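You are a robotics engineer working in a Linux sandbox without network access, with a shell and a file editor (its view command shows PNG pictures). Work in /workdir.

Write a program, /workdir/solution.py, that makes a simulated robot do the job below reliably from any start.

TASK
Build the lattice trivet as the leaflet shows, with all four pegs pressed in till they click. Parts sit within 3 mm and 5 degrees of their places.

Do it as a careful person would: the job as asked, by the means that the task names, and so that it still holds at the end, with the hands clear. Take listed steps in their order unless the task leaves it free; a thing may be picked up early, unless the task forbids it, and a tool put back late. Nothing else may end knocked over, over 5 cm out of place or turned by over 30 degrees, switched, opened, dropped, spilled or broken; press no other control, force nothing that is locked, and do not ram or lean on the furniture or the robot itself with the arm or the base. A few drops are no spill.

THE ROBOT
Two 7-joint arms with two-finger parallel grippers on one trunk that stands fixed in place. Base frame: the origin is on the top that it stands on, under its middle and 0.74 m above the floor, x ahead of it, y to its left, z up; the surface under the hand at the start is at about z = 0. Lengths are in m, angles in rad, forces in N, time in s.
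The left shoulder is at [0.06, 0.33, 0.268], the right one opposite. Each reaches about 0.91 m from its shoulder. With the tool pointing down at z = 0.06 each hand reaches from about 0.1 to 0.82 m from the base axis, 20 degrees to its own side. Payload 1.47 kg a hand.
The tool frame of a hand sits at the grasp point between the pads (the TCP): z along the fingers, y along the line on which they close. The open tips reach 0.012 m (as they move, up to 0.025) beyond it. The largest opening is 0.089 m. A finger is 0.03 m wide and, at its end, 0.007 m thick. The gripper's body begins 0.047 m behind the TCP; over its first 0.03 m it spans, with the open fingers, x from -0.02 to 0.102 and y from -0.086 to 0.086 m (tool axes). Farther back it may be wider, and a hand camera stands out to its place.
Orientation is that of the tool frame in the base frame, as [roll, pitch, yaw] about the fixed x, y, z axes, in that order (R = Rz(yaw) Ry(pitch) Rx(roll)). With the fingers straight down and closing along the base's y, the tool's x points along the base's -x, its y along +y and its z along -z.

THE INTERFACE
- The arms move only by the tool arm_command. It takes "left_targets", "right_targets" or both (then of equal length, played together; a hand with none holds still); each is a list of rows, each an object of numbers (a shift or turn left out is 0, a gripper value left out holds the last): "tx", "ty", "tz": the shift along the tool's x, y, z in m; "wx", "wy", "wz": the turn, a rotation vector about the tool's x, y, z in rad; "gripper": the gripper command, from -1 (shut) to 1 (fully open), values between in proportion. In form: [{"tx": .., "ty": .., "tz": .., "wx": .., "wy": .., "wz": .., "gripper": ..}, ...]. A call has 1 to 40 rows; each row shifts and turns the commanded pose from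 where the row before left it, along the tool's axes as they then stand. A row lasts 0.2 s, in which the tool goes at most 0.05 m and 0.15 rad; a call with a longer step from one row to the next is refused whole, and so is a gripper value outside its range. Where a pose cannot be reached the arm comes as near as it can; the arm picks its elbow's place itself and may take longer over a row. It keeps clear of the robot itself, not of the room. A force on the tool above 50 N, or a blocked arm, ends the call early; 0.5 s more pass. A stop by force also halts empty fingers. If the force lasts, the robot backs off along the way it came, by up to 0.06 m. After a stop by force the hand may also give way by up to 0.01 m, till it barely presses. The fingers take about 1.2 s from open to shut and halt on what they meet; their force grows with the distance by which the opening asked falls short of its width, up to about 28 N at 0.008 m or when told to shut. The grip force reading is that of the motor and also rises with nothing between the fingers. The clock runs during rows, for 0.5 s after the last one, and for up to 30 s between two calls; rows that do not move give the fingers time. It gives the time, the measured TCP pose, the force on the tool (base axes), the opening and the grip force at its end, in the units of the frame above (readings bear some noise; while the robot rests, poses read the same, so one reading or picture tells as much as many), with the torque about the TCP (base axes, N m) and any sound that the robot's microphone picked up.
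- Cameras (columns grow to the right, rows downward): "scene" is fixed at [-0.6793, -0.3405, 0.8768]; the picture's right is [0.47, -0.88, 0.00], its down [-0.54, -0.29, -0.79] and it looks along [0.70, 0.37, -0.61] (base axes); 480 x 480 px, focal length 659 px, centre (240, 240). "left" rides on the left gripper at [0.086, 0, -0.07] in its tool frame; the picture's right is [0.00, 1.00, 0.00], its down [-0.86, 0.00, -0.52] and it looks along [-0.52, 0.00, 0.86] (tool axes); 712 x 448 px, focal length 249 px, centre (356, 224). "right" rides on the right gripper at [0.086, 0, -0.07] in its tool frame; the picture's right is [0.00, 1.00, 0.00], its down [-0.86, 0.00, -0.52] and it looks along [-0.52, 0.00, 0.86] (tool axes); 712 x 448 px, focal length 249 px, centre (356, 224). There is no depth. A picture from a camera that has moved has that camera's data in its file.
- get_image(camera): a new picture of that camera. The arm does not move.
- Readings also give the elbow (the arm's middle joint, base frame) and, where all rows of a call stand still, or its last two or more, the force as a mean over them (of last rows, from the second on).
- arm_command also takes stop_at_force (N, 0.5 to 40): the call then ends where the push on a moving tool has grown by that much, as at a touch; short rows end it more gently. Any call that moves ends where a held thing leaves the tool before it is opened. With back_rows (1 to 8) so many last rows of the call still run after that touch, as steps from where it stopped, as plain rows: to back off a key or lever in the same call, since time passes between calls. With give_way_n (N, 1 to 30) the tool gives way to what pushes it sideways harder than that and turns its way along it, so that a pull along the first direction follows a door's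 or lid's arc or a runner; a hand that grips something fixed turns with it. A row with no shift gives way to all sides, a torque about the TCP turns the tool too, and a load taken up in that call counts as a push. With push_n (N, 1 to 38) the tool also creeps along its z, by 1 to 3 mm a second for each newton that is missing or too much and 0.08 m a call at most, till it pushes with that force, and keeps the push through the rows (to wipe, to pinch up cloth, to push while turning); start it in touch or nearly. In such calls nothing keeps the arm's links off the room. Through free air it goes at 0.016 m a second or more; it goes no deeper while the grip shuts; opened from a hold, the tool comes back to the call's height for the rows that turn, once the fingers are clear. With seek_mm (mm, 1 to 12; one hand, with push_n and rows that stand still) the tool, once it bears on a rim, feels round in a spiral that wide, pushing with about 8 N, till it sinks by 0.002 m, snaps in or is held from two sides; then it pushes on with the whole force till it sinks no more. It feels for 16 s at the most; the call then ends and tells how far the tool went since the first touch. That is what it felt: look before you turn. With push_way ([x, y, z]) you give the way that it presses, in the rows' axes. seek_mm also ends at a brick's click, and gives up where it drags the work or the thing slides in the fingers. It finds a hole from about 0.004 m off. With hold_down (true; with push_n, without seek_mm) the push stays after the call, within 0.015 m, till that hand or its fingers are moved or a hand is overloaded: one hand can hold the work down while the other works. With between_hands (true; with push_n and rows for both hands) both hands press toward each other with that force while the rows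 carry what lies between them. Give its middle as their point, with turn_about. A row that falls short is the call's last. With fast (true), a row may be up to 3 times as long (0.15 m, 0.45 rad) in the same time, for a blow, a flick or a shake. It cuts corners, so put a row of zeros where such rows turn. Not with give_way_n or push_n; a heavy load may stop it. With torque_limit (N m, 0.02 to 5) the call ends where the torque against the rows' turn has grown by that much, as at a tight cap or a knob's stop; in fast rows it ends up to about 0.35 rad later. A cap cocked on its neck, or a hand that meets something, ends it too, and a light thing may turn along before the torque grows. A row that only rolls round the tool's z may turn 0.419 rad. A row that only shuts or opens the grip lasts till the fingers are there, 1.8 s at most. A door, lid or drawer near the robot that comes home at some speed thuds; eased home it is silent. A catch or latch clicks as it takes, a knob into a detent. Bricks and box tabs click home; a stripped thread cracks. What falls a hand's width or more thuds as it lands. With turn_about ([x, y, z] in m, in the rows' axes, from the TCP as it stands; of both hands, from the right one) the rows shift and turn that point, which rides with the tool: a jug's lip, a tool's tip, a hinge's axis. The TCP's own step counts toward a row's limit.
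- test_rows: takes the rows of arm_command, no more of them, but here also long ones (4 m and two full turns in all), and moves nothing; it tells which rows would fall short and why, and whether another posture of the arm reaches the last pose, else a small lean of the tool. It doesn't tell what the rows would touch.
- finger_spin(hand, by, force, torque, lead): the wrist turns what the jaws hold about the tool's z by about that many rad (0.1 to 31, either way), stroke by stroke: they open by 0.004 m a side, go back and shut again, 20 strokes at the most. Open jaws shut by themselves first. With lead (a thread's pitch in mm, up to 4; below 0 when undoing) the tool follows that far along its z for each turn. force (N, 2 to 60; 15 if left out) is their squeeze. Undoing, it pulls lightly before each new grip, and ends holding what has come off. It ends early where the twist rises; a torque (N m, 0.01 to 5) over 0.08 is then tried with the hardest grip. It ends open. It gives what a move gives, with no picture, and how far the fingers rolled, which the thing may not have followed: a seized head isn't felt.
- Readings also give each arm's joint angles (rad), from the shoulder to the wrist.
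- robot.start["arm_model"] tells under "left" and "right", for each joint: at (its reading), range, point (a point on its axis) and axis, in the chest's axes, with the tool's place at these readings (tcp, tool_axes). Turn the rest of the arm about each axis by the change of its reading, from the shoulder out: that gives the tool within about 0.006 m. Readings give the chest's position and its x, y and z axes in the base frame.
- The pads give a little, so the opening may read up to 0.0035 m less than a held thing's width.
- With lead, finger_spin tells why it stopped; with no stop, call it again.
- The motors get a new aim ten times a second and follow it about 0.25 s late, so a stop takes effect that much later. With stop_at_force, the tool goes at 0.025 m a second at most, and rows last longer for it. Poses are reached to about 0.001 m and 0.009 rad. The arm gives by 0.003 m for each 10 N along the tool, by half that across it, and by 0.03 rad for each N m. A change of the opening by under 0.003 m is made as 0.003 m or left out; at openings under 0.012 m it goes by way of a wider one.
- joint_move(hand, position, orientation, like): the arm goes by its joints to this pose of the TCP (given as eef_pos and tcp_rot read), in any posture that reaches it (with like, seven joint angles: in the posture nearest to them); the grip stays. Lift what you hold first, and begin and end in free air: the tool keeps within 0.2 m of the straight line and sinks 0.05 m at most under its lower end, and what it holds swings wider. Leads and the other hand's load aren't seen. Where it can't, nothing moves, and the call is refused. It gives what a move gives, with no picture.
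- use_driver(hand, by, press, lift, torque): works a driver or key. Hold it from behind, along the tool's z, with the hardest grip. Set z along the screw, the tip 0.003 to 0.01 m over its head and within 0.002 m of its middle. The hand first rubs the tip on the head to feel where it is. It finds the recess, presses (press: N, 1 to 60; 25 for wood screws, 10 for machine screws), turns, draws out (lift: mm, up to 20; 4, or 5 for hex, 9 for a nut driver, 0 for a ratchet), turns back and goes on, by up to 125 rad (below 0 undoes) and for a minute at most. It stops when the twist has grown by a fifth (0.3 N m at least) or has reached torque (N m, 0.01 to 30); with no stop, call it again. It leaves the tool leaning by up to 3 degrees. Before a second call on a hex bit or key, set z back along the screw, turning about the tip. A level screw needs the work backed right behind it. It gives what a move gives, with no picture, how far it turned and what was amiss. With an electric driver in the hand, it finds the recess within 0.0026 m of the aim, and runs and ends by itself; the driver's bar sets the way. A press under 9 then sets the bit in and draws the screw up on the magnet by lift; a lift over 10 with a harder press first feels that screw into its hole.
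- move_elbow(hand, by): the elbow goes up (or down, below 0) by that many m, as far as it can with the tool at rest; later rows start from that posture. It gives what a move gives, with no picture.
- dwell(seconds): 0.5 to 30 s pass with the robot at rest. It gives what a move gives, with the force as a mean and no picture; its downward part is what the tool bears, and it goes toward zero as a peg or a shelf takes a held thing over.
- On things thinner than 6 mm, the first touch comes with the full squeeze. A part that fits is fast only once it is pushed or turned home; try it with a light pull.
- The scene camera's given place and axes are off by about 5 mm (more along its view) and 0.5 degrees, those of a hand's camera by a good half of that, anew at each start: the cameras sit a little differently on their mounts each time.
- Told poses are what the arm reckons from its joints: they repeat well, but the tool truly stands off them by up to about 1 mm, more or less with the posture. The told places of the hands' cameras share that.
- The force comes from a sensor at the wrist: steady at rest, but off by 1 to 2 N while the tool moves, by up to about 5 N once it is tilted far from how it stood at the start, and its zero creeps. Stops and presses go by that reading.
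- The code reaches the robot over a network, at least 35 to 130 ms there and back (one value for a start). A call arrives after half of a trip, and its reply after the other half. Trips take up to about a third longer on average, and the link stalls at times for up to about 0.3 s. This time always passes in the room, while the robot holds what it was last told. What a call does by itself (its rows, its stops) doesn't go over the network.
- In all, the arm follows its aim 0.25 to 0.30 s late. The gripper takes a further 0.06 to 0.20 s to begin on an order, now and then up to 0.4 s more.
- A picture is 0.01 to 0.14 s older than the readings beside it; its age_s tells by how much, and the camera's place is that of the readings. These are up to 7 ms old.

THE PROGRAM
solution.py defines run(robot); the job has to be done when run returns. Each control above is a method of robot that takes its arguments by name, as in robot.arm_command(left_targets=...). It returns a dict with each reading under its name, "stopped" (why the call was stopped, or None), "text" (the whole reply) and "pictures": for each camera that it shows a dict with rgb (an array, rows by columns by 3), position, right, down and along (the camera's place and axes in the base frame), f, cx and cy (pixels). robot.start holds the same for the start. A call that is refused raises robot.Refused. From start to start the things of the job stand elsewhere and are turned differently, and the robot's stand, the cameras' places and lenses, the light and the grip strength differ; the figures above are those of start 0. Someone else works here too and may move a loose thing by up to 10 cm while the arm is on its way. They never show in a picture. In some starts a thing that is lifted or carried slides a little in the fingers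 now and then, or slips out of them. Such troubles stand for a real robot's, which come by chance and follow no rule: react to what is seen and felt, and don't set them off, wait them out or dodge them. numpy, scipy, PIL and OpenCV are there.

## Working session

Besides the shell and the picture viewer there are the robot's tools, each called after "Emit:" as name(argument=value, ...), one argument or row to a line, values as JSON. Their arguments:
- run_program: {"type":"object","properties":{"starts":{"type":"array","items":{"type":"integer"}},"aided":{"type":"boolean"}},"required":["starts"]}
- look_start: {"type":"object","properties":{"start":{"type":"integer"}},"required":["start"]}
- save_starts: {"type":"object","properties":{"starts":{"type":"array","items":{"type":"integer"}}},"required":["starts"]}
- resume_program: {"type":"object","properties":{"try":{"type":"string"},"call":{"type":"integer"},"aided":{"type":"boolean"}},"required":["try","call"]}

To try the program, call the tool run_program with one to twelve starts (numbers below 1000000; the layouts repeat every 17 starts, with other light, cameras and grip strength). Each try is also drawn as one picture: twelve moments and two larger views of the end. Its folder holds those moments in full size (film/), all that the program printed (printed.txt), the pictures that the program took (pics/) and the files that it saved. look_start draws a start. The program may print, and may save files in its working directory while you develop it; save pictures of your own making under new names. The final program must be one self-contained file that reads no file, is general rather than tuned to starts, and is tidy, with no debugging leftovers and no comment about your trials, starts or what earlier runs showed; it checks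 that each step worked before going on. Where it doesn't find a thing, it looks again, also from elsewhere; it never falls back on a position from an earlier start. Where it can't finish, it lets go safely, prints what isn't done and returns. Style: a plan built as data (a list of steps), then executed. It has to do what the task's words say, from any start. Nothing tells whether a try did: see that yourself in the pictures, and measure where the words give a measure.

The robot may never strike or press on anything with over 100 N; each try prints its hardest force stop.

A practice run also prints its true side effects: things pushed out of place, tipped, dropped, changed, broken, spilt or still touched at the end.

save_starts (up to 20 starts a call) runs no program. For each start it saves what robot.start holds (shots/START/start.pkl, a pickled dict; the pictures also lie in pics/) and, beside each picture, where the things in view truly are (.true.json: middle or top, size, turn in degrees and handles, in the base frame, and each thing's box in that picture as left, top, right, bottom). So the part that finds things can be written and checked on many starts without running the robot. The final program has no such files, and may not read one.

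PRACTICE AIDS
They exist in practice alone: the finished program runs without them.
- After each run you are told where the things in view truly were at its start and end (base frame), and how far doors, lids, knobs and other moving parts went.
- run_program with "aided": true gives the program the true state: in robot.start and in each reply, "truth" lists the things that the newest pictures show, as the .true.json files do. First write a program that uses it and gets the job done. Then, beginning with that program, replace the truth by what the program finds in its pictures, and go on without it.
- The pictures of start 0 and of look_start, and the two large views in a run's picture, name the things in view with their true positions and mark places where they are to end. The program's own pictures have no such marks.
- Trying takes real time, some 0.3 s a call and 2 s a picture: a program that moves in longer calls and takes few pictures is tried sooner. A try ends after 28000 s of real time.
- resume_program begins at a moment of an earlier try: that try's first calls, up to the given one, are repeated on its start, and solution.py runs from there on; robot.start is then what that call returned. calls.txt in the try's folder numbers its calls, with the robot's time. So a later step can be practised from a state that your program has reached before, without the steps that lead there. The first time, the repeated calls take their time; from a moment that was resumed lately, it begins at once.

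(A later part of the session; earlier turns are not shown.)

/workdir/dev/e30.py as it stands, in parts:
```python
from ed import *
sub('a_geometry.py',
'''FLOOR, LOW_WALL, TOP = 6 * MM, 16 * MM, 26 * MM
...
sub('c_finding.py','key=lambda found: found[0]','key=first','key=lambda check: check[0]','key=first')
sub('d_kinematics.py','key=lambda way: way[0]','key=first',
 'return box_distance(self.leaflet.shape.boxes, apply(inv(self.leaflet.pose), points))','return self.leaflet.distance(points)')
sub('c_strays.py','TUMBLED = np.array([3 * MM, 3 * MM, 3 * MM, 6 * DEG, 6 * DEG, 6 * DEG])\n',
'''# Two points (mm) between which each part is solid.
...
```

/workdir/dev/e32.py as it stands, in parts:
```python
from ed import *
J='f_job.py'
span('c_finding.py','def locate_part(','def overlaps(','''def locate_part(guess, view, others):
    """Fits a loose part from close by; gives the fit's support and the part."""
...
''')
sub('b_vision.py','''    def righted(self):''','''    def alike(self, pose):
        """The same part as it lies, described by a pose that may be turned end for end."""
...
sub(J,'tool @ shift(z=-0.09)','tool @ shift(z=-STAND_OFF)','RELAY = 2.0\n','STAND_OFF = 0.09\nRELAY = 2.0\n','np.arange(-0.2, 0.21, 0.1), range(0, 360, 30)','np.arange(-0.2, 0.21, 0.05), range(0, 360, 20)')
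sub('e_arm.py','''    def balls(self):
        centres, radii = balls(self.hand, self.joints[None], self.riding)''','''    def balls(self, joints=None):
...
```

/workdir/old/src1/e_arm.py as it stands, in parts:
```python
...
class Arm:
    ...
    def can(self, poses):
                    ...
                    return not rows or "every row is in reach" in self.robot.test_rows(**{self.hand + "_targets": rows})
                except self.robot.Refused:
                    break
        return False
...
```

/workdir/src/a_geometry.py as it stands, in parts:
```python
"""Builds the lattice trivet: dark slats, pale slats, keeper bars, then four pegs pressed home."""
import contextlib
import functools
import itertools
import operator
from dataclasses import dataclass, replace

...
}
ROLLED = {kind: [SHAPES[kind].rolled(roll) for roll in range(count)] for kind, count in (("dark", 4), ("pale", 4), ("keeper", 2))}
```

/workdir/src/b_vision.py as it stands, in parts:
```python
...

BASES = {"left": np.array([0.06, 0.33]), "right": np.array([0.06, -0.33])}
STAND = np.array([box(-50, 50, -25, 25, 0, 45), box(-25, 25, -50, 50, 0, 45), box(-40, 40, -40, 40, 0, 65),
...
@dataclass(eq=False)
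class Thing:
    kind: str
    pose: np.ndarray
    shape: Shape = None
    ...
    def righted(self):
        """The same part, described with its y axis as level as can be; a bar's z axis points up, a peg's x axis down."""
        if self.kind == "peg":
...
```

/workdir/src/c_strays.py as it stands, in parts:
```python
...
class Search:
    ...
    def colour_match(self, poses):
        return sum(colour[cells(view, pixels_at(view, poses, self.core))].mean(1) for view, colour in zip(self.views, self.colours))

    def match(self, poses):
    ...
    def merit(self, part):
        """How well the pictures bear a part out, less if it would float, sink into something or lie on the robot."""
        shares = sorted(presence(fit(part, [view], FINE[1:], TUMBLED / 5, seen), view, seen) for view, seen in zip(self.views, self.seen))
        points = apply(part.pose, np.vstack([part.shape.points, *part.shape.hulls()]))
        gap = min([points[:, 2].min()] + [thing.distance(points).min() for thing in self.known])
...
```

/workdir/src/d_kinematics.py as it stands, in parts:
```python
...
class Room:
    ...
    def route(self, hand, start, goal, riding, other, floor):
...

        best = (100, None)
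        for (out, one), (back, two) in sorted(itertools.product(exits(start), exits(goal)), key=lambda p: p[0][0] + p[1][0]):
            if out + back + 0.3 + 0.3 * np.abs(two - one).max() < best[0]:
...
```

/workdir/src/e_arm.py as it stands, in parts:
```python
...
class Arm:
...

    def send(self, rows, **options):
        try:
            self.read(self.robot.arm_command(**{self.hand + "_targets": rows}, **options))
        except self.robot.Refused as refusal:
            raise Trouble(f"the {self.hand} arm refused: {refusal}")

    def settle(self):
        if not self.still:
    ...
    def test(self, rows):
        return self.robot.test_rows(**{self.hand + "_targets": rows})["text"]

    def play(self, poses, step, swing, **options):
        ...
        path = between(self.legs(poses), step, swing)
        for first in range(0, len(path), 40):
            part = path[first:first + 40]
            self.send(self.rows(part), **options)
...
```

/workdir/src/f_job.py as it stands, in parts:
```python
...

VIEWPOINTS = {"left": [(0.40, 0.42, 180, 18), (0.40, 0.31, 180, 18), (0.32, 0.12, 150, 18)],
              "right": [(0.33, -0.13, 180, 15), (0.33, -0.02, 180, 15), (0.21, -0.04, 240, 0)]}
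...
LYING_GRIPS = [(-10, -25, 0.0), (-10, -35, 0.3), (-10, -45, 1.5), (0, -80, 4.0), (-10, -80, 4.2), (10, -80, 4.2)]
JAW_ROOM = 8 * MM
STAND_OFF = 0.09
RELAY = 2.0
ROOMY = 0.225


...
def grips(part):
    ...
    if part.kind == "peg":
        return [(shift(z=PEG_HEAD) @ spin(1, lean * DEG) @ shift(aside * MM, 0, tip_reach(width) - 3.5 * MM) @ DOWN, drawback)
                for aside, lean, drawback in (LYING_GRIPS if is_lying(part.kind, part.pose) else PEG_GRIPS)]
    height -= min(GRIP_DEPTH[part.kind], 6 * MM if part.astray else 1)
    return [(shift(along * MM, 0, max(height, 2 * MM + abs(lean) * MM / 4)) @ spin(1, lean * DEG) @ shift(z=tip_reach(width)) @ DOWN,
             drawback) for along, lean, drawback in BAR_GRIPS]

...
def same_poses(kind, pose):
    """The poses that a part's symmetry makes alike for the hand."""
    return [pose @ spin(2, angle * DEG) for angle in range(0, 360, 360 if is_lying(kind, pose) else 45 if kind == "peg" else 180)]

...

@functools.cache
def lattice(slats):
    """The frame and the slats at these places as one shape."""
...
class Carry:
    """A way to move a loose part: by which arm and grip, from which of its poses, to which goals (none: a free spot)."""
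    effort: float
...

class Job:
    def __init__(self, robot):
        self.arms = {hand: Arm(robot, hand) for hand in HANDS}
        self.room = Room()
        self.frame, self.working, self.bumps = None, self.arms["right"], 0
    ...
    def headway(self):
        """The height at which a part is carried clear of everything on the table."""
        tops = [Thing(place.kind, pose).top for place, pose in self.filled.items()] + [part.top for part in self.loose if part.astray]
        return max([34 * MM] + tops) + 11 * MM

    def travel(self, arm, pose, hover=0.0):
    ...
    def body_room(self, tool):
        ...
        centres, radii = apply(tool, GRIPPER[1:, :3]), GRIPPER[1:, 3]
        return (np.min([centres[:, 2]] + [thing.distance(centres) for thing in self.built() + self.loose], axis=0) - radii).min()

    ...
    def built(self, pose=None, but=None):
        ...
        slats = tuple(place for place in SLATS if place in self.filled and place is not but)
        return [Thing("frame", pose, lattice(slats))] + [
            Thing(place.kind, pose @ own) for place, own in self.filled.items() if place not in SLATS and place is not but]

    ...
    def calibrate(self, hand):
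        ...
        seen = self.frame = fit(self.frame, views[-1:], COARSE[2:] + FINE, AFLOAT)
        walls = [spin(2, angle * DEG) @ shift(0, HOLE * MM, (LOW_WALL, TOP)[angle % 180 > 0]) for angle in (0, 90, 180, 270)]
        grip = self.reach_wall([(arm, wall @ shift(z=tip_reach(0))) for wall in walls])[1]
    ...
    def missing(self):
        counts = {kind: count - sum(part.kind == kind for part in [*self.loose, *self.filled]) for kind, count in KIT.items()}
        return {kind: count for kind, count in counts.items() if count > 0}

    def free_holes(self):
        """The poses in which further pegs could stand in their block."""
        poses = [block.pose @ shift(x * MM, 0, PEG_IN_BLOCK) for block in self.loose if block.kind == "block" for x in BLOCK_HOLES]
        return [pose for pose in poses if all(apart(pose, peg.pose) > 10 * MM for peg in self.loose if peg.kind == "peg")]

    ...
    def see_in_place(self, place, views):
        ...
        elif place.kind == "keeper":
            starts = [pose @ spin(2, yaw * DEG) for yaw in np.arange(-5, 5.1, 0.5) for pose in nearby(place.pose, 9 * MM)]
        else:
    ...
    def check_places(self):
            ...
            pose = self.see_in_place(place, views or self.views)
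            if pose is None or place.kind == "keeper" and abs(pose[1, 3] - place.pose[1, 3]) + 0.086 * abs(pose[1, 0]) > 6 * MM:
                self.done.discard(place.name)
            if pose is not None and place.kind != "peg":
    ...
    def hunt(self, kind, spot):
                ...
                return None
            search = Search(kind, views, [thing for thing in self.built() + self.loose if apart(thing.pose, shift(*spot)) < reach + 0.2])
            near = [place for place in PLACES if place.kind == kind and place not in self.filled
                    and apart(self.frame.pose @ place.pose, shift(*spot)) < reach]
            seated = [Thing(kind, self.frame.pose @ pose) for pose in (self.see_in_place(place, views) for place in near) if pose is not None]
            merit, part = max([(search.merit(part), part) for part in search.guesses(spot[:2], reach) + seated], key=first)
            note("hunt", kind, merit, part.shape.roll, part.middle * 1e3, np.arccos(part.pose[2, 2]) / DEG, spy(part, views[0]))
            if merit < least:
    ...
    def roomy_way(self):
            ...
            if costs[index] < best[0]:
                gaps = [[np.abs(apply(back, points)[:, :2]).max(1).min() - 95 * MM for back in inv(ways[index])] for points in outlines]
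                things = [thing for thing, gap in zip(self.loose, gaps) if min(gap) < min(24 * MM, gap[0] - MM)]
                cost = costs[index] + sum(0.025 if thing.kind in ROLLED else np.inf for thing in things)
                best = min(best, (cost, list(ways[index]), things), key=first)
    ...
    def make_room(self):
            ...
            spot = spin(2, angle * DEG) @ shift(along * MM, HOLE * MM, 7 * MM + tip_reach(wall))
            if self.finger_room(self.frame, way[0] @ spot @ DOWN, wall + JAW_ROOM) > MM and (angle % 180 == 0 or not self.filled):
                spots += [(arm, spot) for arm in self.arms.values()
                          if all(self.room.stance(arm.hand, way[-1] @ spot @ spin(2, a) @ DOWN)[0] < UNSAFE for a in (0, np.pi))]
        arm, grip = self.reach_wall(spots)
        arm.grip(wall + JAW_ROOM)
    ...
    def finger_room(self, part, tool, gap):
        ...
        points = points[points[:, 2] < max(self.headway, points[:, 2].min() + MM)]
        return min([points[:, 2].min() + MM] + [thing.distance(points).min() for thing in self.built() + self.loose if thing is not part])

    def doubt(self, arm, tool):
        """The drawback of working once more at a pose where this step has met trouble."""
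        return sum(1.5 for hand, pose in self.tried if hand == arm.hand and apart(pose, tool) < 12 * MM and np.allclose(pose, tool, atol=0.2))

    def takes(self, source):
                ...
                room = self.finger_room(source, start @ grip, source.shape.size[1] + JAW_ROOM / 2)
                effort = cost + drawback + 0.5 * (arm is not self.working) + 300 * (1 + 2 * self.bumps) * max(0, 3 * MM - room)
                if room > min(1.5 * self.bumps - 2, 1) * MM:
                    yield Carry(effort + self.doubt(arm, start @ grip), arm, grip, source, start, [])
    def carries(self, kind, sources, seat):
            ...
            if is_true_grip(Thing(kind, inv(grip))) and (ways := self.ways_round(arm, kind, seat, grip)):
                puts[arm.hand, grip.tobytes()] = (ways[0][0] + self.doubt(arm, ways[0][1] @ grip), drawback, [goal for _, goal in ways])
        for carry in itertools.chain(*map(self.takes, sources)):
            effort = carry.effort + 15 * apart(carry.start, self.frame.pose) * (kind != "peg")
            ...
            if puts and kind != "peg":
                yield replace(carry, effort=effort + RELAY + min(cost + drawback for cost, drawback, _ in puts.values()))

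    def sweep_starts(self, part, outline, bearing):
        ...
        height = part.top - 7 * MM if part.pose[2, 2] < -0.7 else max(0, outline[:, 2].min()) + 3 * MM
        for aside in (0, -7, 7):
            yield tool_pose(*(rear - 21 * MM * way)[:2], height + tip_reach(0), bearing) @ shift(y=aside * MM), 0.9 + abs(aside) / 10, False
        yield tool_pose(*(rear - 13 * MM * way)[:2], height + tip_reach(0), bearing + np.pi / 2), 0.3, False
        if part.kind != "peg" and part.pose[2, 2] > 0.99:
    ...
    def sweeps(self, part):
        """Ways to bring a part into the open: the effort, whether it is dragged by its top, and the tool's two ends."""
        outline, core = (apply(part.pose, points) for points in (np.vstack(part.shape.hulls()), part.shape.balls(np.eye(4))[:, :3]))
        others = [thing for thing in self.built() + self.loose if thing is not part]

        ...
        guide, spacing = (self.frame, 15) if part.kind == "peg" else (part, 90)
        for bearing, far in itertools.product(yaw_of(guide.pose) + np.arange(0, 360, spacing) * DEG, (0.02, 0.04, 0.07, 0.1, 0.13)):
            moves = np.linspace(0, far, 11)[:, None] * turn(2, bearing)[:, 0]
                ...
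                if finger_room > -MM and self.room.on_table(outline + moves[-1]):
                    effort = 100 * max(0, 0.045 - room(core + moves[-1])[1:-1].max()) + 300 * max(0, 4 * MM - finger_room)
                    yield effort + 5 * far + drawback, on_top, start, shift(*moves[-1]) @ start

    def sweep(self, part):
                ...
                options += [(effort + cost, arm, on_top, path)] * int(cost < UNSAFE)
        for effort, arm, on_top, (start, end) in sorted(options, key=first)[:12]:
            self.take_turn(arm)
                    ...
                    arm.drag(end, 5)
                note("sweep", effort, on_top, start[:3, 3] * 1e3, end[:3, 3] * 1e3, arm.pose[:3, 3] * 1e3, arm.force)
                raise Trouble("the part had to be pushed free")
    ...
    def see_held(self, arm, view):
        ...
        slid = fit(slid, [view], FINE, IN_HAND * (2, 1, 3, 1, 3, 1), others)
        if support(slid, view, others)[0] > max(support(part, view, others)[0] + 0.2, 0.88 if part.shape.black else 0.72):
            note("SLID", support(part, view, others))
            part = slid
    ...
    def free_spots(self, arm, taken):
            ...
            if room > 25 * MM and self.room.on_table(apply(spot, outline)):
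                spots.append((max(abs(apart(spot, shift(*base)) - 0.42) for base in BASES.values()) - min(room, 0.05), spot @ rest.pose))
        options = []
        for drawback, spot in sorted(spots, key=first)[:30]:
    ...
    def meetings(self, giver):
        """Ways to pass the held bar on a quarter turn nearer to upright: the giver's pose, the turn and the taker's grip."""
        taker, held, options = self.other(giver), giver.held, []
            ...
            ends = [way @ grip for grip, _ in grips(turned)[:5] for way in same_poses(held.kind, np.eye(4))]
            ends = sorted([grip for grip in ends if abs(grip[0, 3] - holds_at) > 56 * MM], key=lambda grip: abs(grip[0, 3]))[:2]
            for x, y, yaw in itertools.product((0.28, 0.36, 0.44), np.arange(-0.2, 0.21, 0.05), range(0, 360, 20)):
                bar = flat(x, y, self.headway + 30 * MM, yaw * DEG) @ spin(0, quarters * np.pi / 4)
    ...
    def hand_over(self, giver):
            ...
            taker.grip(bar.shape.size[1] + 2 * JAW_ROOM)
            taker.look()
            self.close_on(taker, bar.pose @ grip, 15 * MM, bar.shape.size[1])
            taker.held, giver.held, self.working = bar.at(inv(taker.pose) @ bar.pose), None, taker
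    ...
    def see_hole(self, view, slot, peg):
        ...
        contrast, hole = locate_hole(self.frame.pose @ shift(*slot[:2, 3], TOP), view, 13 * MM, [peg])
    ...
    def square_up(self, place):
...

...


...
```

```bash
cd /workdir/dev; python - <<'E'
from ed import *
sub('a_geometry.py',
'''"""Builds the lattice trivet: dark slats, pale slats, keeper bars, then four pegs pressed home."""''',
'''"""Builds the lattice trivet: dark slats, pale slats, keeper bars, then four pegs pressed home.

The hand cameras find each part by fitting its outline to their pictures, and the wrist's force guides it in.
PLAN, at the end, lists the steps. A step that fails its check raises Trouble; the robot then puts down what it
holds, takes in the table anew and goes on with the first step that is still open.
"""''',
'''ROLLED = {kind: [SHAPES[kind].rolled(roll) for roll in range(count)] for kind, count in (("dark", 4), ("pale", 4), ("keeper", 2))}''',
'''ROLLED = {kind: [SHAPES[kind].rolled(roll) for roll in range(count)]
          for kind, count in (("dark", 4), ("pale", 4), ("keeper", 2))}''')
sub('b_vision.py',
'''"""The same part, described with its y axis as level as can be; a bar's z axis points up, a peg's x axis down."""''',
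'''"""The same part, described with its y axis most nearly level; a bar's z axis up, a peg's x axis down."""''',
'''BASES = {''','''# The robot's own fixed parts: where the arms stand, the trunk between them, and their columns.
BASES = {''',
'''class Thing:
''','''class Thing:
    """A shape at a pose."""
''')
sub('c_finding.py',
'''        if merit > 0.97 and sum(other.kind == thing.kind for other in found) < wanted[thing.kind] \\
                and not any(overlaps(thing, other) for other in [*known, *found]):
''','''        needed = sum(other.kind == thing.kind for other in found) < wanted[thing.kind]
        if merit > 0.97 and needed and not any(overlaps(thing, other) for other in [*known, *found]):
''')
sub('c_strays.py',
'''        return sum(colour[cells(view, pixels_at(view, poses, self.core))].mean(1) for view, colour in zip(self.views, self.colours))''',
'''        return sum(colour[cells(view, pixels_at(view, poses, self.core))].mean(1)
                   for view, colour in zip(self.views, self.colours))''',
'''        shares = sorted(presence(fit(part, [view], FINE[1:], TUMBLED / 5, seen), view, seen) for view, seen in zip(self.views, self.seen))''',
'''        shares = sorted(presence(fit(part, [view], FINE[1:], TUMBLED / 5, seen), view, seen)
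                        for view, seen in zip(self.views, self.seen))''')
sub('d_kinematics.py',
'''        best = (100, None)
        for (out, one), (back, two) in sorted(itertools.product(exits(start), exits(goal)), key=lambda p: p[0][0] + p[1][0]):''',
'''        best, pairs = (100, None), itertools.product(exits(start), exits(goal))
        for (out, one), (back, two) in sorted(pairs, key=lambda pair: pair[0][0] + pair[1][0]):''')
sub('e_arm.py',
'''        for first in range(0, len(path), 40):
            part = path[first:first + 40]''','''        for begin in range(0, len(path), 40):
            part = path[begin:begin + 40]''',
'''        except self.robot.Refused as refusal:
            note("refused", str(refusal)[:200])''','''        except self.robot.Refused:
            note("refused")''',
'''        try:
            self.read(self.robot.arm_command(**{self.hand + "_targets": rows}, **options))
        except self.robot.Refused as refusal:
            raise Trouble(f"the {self.hand} arm refused: {refusal}")
''','''        self.read(self.ask(self.robot.arm_command, **{self.hand + "_targets": rows}, **options))
''',
'''    def send(self, rows''','''    def ask(self, control, **arguments):
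        try:
            return control(**arguments)
        except self.robot.Refused as refusal:
            raise Trouble(f"the {self.hand} arm refused: {refusal}") from refusal

    def send(self, rows''',
'''self.robot.test_rows(**{self.hand + "_targets": rows})["text"]''','''self.ask(self.robot.test_rows, **{self.hand + "_targets": rows})["text"]''')
sub('f_job.py',
'''        return [(shift(z=PEG_HEAD) @ spin(1, lean * DEG) @ shift(aside * MM, 0, tip_reach(width) - 3.5 * MM) @ DOWN, drawback)
                for aside, lean, drawback in (LYING_GRIPS if is_lying(part.kind, part.pose) else PEG_GRIPS)]
''','''        back = shift(z=tip_reach(width) - 3.5 * MM) @ DOWN
        return [(shift(z=PEG_HEAD) @ spin(1, lean * DEG) @ shift(aside * MM) @ back, drawback)
                for aside, lean, drawback in (LYING_GRIPS if is_lying(part.kind, part.pose) else PEG_GRIPS)]
''',
'''    return [(shift(along * MM, 0, max(height, 2 * MM + abs(lean) * MM / 4)) @ spin(1, lean * DEG) @ shift(z=tip_reach(width)) @ DOWN,
             drawback) for along, lean, drawback in BAR_GRIPS]''',
'''    back = shift(z=tip_reach(width)) @ DOWN
    return [(shift(along * MM, 0, max(height, 2 * MM + abs(lean) * MM / 4)) @ spin(1, lean * DEG) @ back, drawback)
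            for along, lean, drawback in BAR_GRIPS]''',
'''    return [pose @ spin(2, angle * DEG) for angle in range(0, 360, 360 if is_lying(kind, pose) else 45 if kind == "peg" else 180)]''',
'''    spacing = 360 if is_lying(kind, pose) else 45 if kind == "peg" else 180
    return [pose @ spin(2, angle * DEG) for angle in range(0, 360, spacing)]''',
'''"""A way to move a loose part: by which arm and grip, from which of its poses, to which goals (none: a free spot)."""''',
'''"""A way to move a loose part: the arm, the grip, the part's pose, and its goals (none: any free spot)."""''',
'''        tops = [Thing(place.kind, pose).top for place, pose in self.filled.items()] + [part.top for part in self.loose if part.astray]
''','''        tops = [Thing(place.kind, pose).top for place, pose in self.filled.items()]
        tops += [part.top for part in self.loose if part.astray]
''',
'''        return (np.min([centres[:, 2]] + [thing.distance(centres) for thing in self.built() + self.loose], axis=0) - radii).min()''',
'''        distances = [centres[:, 2]] + [thing.distance(centres) for thing in self.built() + self.loose]
        return (np.array(distances) - radii).min()''',
'''        return [Thing("frame", pose, lattice(slats))] + [
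            Thing(place.kind, pose @ own) for place, own in self.filled.items() if place not in SLATS and place is not but]''',
'''        others = [Thing(place.kind, pose @ own) for place, own in self.filled.items() if place not in (*SLATS, but)]
        return [Thing("frame", pose, lattice(slats)), *others]''',
'''        walls = [spin(2, angle * DEG) @ shift(0, HOLE * MM, (LOW_WALL, TOP)[angle % 180 > 0]) for angle in (0, 90, 180, 270)]''',
'''        walls = [spin(2, k * np.pi / 2) @ shift(0, HOLE * MM, TOP if k % 2 else LOW_WALL) for k in range(4)]''',
'''        counts = {kind: count - sum(part.kind == kind for part in [*self.loose, *self.filled]) for kind, count in KIT.items()}
        return {kind: count for kind, count in counts.items() if count > 0}''',
'''        known = [part.kind for part in [*self.loose, *self.filled]]
        return {kind: count - known.count(kind) for kind, count in KIT.items() if count > known.count(kind)}''',
'''        poses = [block.pose @ shift(x * MM, 0, PEG_IN_BLOCK) for block in self.loose if block.kind == "block" for x in BLOCK_HOLES]
        return [pose for pose in poses if all(apart(pose, peg.pose) > 10 * MM for peg in self.loose if peg.kind == "peg")]''',
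'''        blocks, pegs = ([part.pose for part in self.loose if part.kind == kind] for kind in ("block", "peg"))
        poses = [block @ shift(x * MM, 0, PEG_IN_BLOCK) for block in blocks for x in BLOCK_HOLES]
        return [pose for pose in poses if all(apart(pose, peg) > 10 * MM for peg in pegs)]''',
'''            starts = [pose @ spin(2, yaw * DEG) for yaw in np.arange(-5, 5.1, 0.5) for pose in nearby(place.pose, 9 * MM)]''',
'''            starts = [pose @ spin(2, k * DEG / 2) for k in range(-10, 11) for pose in nearby(place.pose, 9 * MM)]''',
'''            if pose is None or place.kind == "keeper" and abs(pose[1, 3] - place.pose[1, 3]) + 0.086 * abs(pose[1, 0]) > 6 * MM:
''','''            if pose is None or place.kind == "keeper" and worst_hole(place, pose) > 6 * MM:
''',
'''@functools.cache
def lattice(''','''def worst_hole(place, pose):
    """How far to the side of the frame's holes a keeper at that pose has its own."""
    return abs(pose[1, 3] - place.pose[1, 3]) + HOLE * MM * abs(pose[1, 0])


@functools.cache
def lattice(''',
'''            search = Search(kind, views, [thing for thing in self.built() + self.loose if apart(thing.pose, shift(*spot)) < reach + 0.2])
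''','''            known = [thing for thing in self.built() + self.loose if apart(thing.pose, shift(*spot)) < reach + 0.2]
            search = Search(kind, views, known)
''',
'''            seated = [Thing(kind, self.frame.pose @ pose) for pose in (self.see_in_place(place, views) for place in near) if pose is not None]
            merit, part = max([(search.merit(part), part) for part in search.guesses(spot[:2], reach) + seated], key=first)
''','''            seated = [self.see_in_place(place, views) for place in near]
            guesses = search.guesses(spot[:2], reach)
            guesses += [Thing(kind, self.frame.pose @ pose) for pose in seated if pose is not None]
            merit, part = max([(search.merit(guess), guess) for guess in guesses], key=first)
''',
'''                gaps = [[np.abs(apply(back, points)[:, :2]).max(1).min() - 95 * MM for back in inv(ways[index])] for points in outlines]
''','''                gaps = [[np.abs(apply(back, points)[:, :2]).max(1).min() - 95 * MM for back in inv(ways[index])]
                        for points in outlines]
''',
'''            if self.finger_room(self.frame, way[0] @ spot @ DOWN, wall + JAW_ROOM) > MM and (angle % 180 == 0 or not self.filled):
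                spots += [(arm, spot) for arm in self.arms.values()
                          if all(self.room.stance(arm.hand, way[-1] @ spot @ spin(2, a) @ DOWN)[0] < UNSAFE for a in (0, np.pi))]
''','''            room = self.finger_room(self.frame, way[0] @ spot @ DOWN, wall + JAW_ROOM)
            if room > MM and (angle % 180 == 0 or not self.filled):
                ends = [way[-1] @ spot @ spin(2, half) @ DOWN for half in (0, np.pi)]
                spots += [(arm, spot) for arm in self.arms.values()
                          if all(self.room.stance(arm.hand, end)[0] < UNSAFE for end in ends)]
''',
'''        return min([points[:, 2].min() + MM] + [thing.distance(points).min() for thing in self.built() + self.loose if thing is not part])''',
'''        things = [thing for thing in self.built() + self.loose if thing is not part]
        return min([points[:, 2].min() + MM] + [thing.distance(points).min() for thing in things])''',
'''        return sum(1.5 for hand, pose in self.tried if hand == arm.hand and apart(pose, tool) < 12 * MM and np.allclose(pose, tool, atol=0.2))''',
'''        return sum(1.5 for hand, pose in self.tried
                   if hand == arm.hand and apart(pose, tool) < 12 * MM and np.allclose(pose, tool, atol=0.2))''',
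'''                effort = cost + drawback + 0.5 * (arm is not self.working) + 300 * (1 + 2 * self.bumps) * max(0, 3 * MM - room)
''','''                tightness = 300 * (1 + 2 * self.bumps) * max(0, 3 * MM - room)
                effort = cost + drawback + tightness + 0.5 * (arm is not self.working)
''',
'''                puts[arm.hand, grip.tobytes()] = (ways[0][0] + self.doubt(arm, ways[0][1] @ grip), drawback, [goal for _, goal in ways])
''','''                costs, goals = zip(*ways)
                puts[arm.hand, grip.tobytes()] = (costs[0] + self.doubt(arm, goals[0] @ grip), drawback, list(goals))
''',
'''                yield replace(carry, effort=effort + RELAY + min(cost + drawback for cost, drawback, _ in puts.values()))''',
'''                easiest = min(cost + drawback for cost, drawback, _ in puts.values())
                yield replace(carry, effort=effort + RELAY + easiest)''',
'''        for aside in (0, -7, 7):
            yield tool_pose(*(rear - 21 * MM * way)[:2], height + tip_reach(0), bearing) @ shift(y=aside * MM), 0.9 + abs(aside) / 10, False
''','''        edge_on = tool_pose(*(rear - 21 * MM * way)[:2], height + tip_reach(0), bearing)
        for aside in (0, -7, 7):
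            yield edge_on @ shift(y=aside * MM), 0.9 + abs(aside) / 10, False
''',
'''        outline, core = (apply(part.pose, points) for points in (np.vstack(part.shape.hulls()), part.shape.balls(np.eye(4))[:, :3]))
''','''        outline, core = apply(part.pose, np.vstack(part.shape.hulls())), part.shape.balls(part.pose)[:, :3]
''',
'''        for bearing, far in itertools.product(yaw_of(guide.pose) + np.arange(0, 360, spacing) * DEG, (0.02, 0.04, 0.07, 0.1, 0.13)):''',
'''        bearings = yaw_of(guide.pose) + np.arange(0, 360, spacing) * DEG
        for bearing, far in itertools.product(bearings, (0.02, 0.04, 0.07, 0.1, 0.13)):''',
'''                    effort = 100 * max(0, 0.045 - room(core + moves[-1])[1:-1].max()) + 300 * max(0, 4 * MM - finger_room)
                    yield effort + 5 * far + drawback, on_top, start, shift(*moves[-1]) @ start''',
'''                    hemmed_in = max(0, 0.045 - room(core + moves[-1])[1:-1].max())
                    effort = 100 * hemmed_in + 300 * max(0, 4 * MM - finger_room) + 5 * far + drawback
                    yield effort, on_top, start, shift(*moves[-1]) @ start''',
'''        for effort, arm, on_top, (start, end) in sorted(options, key=first)[:12]:''','''        for _, arm, on_top, (start, end) in sorted(options, key=first)[:12]:''',
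'''note("sweep", effort, on_top''','''note("sweep", on_top''',
'''        if support(slid, view, others)[0] > max(support(part, view, others)[0] + 0.2, 0.88 if part.shape.black else 0.72):
''','''        least = 0.88 if part.shape.black else 0.72
        if support(slid, view, others)[0] > max(support(part, view, others)[0] + 0.2, least):
''',
'''                spots.append((max(abs(apart(spot, shift(*base)) - 0.42) for base in BASES.values()) - min(room, 0.05), spot @ rest.pose))
''','''                stretch = max(abs(apart(spot, shift(*base)) - 0.42) for base in BASES.values())
                spots.append((stretch - min(room, 0.05), spot @ rest.pose))
''',
'''"""Ways to pass the held bar on a quarter turn nearer to upright: the giver's pose, the turn and the taker's grip."""''',
'''"""Ways to pass the held bar on, a quarter turn nearer upright: the giver's pose, the turn, the other's grip."""''',
'''            ends = sorted([grip for grip in ends if abs(grip[0, 3] - holds_at) > 56 * MM], key=lambda grip: abs(grip[0, 3]))[:2]
''','''            ends = [grip for grip in ends if abs(grip[0, 3] - holds_at) > 56 * MM]
            ends = sorted(ends, key=lambda grip: abs(grip[0, 3]))[:2]
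''',
'''            taker.look()
''','',
'''        swings = [hole.pose @ spin(2, yaw * DEG) @ shift(-slot[0, 3], 0, LOW_WALL - TOP) for yaw in np.arange(-8, 8.1, 0.25)]''',
'''        swings = [hole.pose @ spin(2, k * DEG / 4) @ shift(-slot[0, 3], 0, LOW_WALL - TOP) for k in range(-32, 33)]''',
'''                met = arm.feel(*path, force=4, swing=DEG)
                note("square", met, ''','''                arm.feel(*path, force=4, swing=DEG)
                note("square", ''',
'''"""Pushes the peg with the shut fingertips, harder and harder, till it clicks; their height tells if it is home."""''',
'''"""Pushes the peg with the shut fingertips, ever harder, till it clicks; their height tells if it is home."""''',
'''        self.done -= {name for name, action, _ in PLAN if action is Job.make_room and any(p not in self.filled for p in SLATS)}
''','''        if any(place not in self.filled for place in SLATS):
            self.done -= {name for name, action, _ in PLAN if action is Job.make_room}
''',
'''    def give_up(self):
        for action in (self.back_off, lambda: self.working.held and self.put_away(self.working), self.set_down, self.stand_back):
            with contextlib.suppress(Trouble):
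                action()
''','''    def empty_hand(self):
        if self.working.held:
            self.put_away(self.working)

    def give_up(self):
        """Lets go of whatever is held, on a free spot if it can, and takes the hand away."""
        for action in (self.back_off, self.empty_hand, self.set_down, self.stand_back):
            with contextlib.suppress(*MISHAPS):
                action()
''',
'''MOST_TROUBLES, MOST_ALIKE = 8, 4
''','''MOST_TROUBLES, MOST_ALIKE = 8, 4
# Pictures that show too little to measure by end in one of the errors.
MISHAPS = (Trouble, ValueError, IndexError, cv2.error)
''',
'''        except Trouble as trouble:
            note("TROUBLE", trouble)''','''        except MISHAPS as trouble:
            note("TROUBLE", trouble, "" if isinstance(trouble, Trouble) else traceback.format_exc())''',
'''class Job:
''','''class Job:
    """What is known of the table, and the actions that the plan is made of."""

''',
'''JAW_ROOM = 8 * MM
STAND_OFF = 0.09
RELAY = 2.0
ROOMY = 0.225
''','''JAW_ROOM = 8 * MM  # how much wider than a part the jaws open
STAND_OFF = 0.09  # how far from a bar the hand waits that is to take it over
RELAY = 2.0  # the drawback of putting a part down on the way
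ROOMY = 0.225  # how far from an arm's column a hand works freely
''',
'''VIEWPOINTS = {''','''# Where the hands look over the table from: x, y, and the camera's yaw and tilt in degrees.
VIEWPOINTS = {''')
E
cd ..; python final.py | cut -c1-100; grep -n "note(\|spy\|dev_\|traceback" solution.py | head; grep -n "#" solution.py | grep -v -- "-----" | cut -c1-140
```

```text
2189 lines
225:# The kit, in mm. Each shape's origin is the middle of its underside, its x runs along it.
226:# The frame's high walls stand at its x ends.
273:# The robot's own fixed parts: where the arms stand, the trunk between them, and their columns.
423:# How far a pose may be off before a fit: x, y, z, roll, pitch, yaw in the thing's own axes.
695:# Two points (mm) between which each part is solid.
832:# Balls (x, y, z, radius) that fill the gripper, in the tool's frame.
839:# How far the tool may sink under the lower end of a long move by the joints.
1152:# Where the hands look over the table from: x, y, and the camera's yaw and tilt in degrees.
1156:# How far the fingertips reach down a part's sides. They must stay above the lattice, whose cells are too small.
1158:# Grips as (mm to the side, degrees of lean, how much worse than the best).
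1163:JAW_ROOM = 8 * MM  # how much wider than a part the jaws open
1164:STAND_OFF = 0.09  # how far from a bar the hand waits that is to take it over
1165:RELAY = 2.0  # the drawback of putting a part down on the way
1166:ROOMY = 0.225  # how far from an arm's column a hand works freely
2148:# All pegs are started before one is pressed, since its click jolts a loose keeper out of line.
2165:# Pictures that show too little to measure by end in one of the errors.
```

```bash
cd /workdir; python -c "
import solution as s; print(len(s.PLAN))"; cd dev; python x12.py 2>&1 | sed -n 2,11p | cut -c1-120; python x13.py 2>&1 | sed -n 1,16p; cd ..; rm -rf __pycache__; cp -r src old/src9; cp solution.py old/final_v1.py; tail -48 solution.py
```

```text
28
25 -8.7 [[10.3], [11.3]] -10
35 -8.4 [[9.3], [9.7]] 0
45 -8.6 [[4.3], [2.9]] 9
80 -8.7 [[0.1], [0.1]] 23
80 -8.2 [[0.1], [0.1]] 25
80 -8.7 [[0.1], [0.1]] 21
8
False 6.0 [262. -31.  28.] [151.  38.  28.] [[0.5, 0.5], [0.5, 0.5]]
False 6.7 [202.   6.  28.] [219.  -5.  28.] [[0.2, 0.0], [0.2, 0.0]]
False 6.7 [262. -31.  28.] [245. -21.  28.] [[0.0, 0.0], [0.0, 0.0]]
1368
25 -8.0 [[1.2], [0.1]] -9
35 -7.1 [[1.5], [0.1]] 1
45 -2.9 [[1.6], [0.1]] 9
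80 2.1 [[0.6], [0.6]] 23
80 4.0 [[0.6], [0.7]] 27
80 -4.9 [[0.5], [0.4]] 21
[200.  -20.    2.6] [ 0.49 -0.84  0.22]
25 1.3 [[0.1], [1.0]] 24
35 1.4 [[0.1], [1.5]] 24
45 1.7 [[0.2], [1.0]] 26
80 3.3 [[0.1], [0.1]] 27
80 2.8 [[0.1], [0.2]] 25
80 3.8 [[0.1], [0.1]] 30
12
[170.  -20.    2.6] [ 0.84 -0.49  0.22]

SLATS = [*[Place(f"lay dark slat {i + 1}", "dark", flat(0, y * MM, FLOOR, 0)) for i, y in enumerate(LANES)],
         *[Place(f"lay pale slat {i + 1}", "pale", flat(x * MM, 0, FLOOR, np.pi / 2)) for i, x in enumerate(LANES)]]
KEEPERS = [Place(f"lay keeper {i + 1}", "keeper", flat(0, y * MM, LOW_WALL, 0)) for i, y in enumerate((-HOLE, HOLE))]
PEGS = [Place(f"press in peg {i + 1}", "peg", flat(x * MM, y * MM, FLOOR, 0))
        for i, (y, x) in enumerate(itertools.product((-HOLE, HOLE), repeat=2))]
PLACES = SLATS + KEEPERS + PEGS
# All pegs are started before one is pressed, since its click jolts a loose keeper out of line.
PLAN = [
    ("ready the hands", Job.ready_hands, ()),
    ("find the frame", Job.find_frame, ()),
    *[(f"calibrate the {hand} hand", Job.calibrate, (hand,)) for hand in HANDS],
    ("find the parts", Job.find_parts, ()),
    ("clear up", Job.clear_up, ()),
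    ("make room for the slats", Job.make_room, ()),
    *[(place.name, Job.lay, (place,)) for place in SLATS[:-1]],
    ("make room for the pegs", Job.make_room, ()),
    *[(place.name, Job.lay, (place,)) for place in SLATS[-1:] + KEEPERS],
    *[(f"start peg {i + 1}", Job.start_peg, (place,)) for i, place in enumerate(PEGS)],
    *[(place.name, Job.press_peg, (place,)) for place in PEGS],
    ("check the trivet", Job.check_places, ()),
    ("stand back", Job.stand_back, ()),
]
MOST_TROUBLES, MOST_ALIKE = 8, 4
# Pictures that show too little to measure by end in one of the errors.
MISHAPS = (Trouble, ValueError, IndexError, cv2.error)


def run(robot):
    job, troubles, lost = Job(robot), {name: [] for name, _, _ in PLAN}, False
    while steps := [step for step in PLAN if step[0] not in job.done]:
        name, action, arguments = steps[0]
        try:
            if lost:
                job.recover()
                lost = False
                continue
            action(job, *arguments)
            job.done.add(name)
            troubles[name].clear()
        except MISHAPS as trouble:
            print(f"{name}: {trouble}")
            troubles[name].append(str(trouble))
            lost = True
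            if len(troubles[name]) >= MOST_TROUBLES or troubles[name].count(str(trouble)) >= MOST_ALIKE:
                job.give_up()
                print("Not done:", ", ".join(step[0] for step in PLAN if step[0] not in job.done))
                return
```

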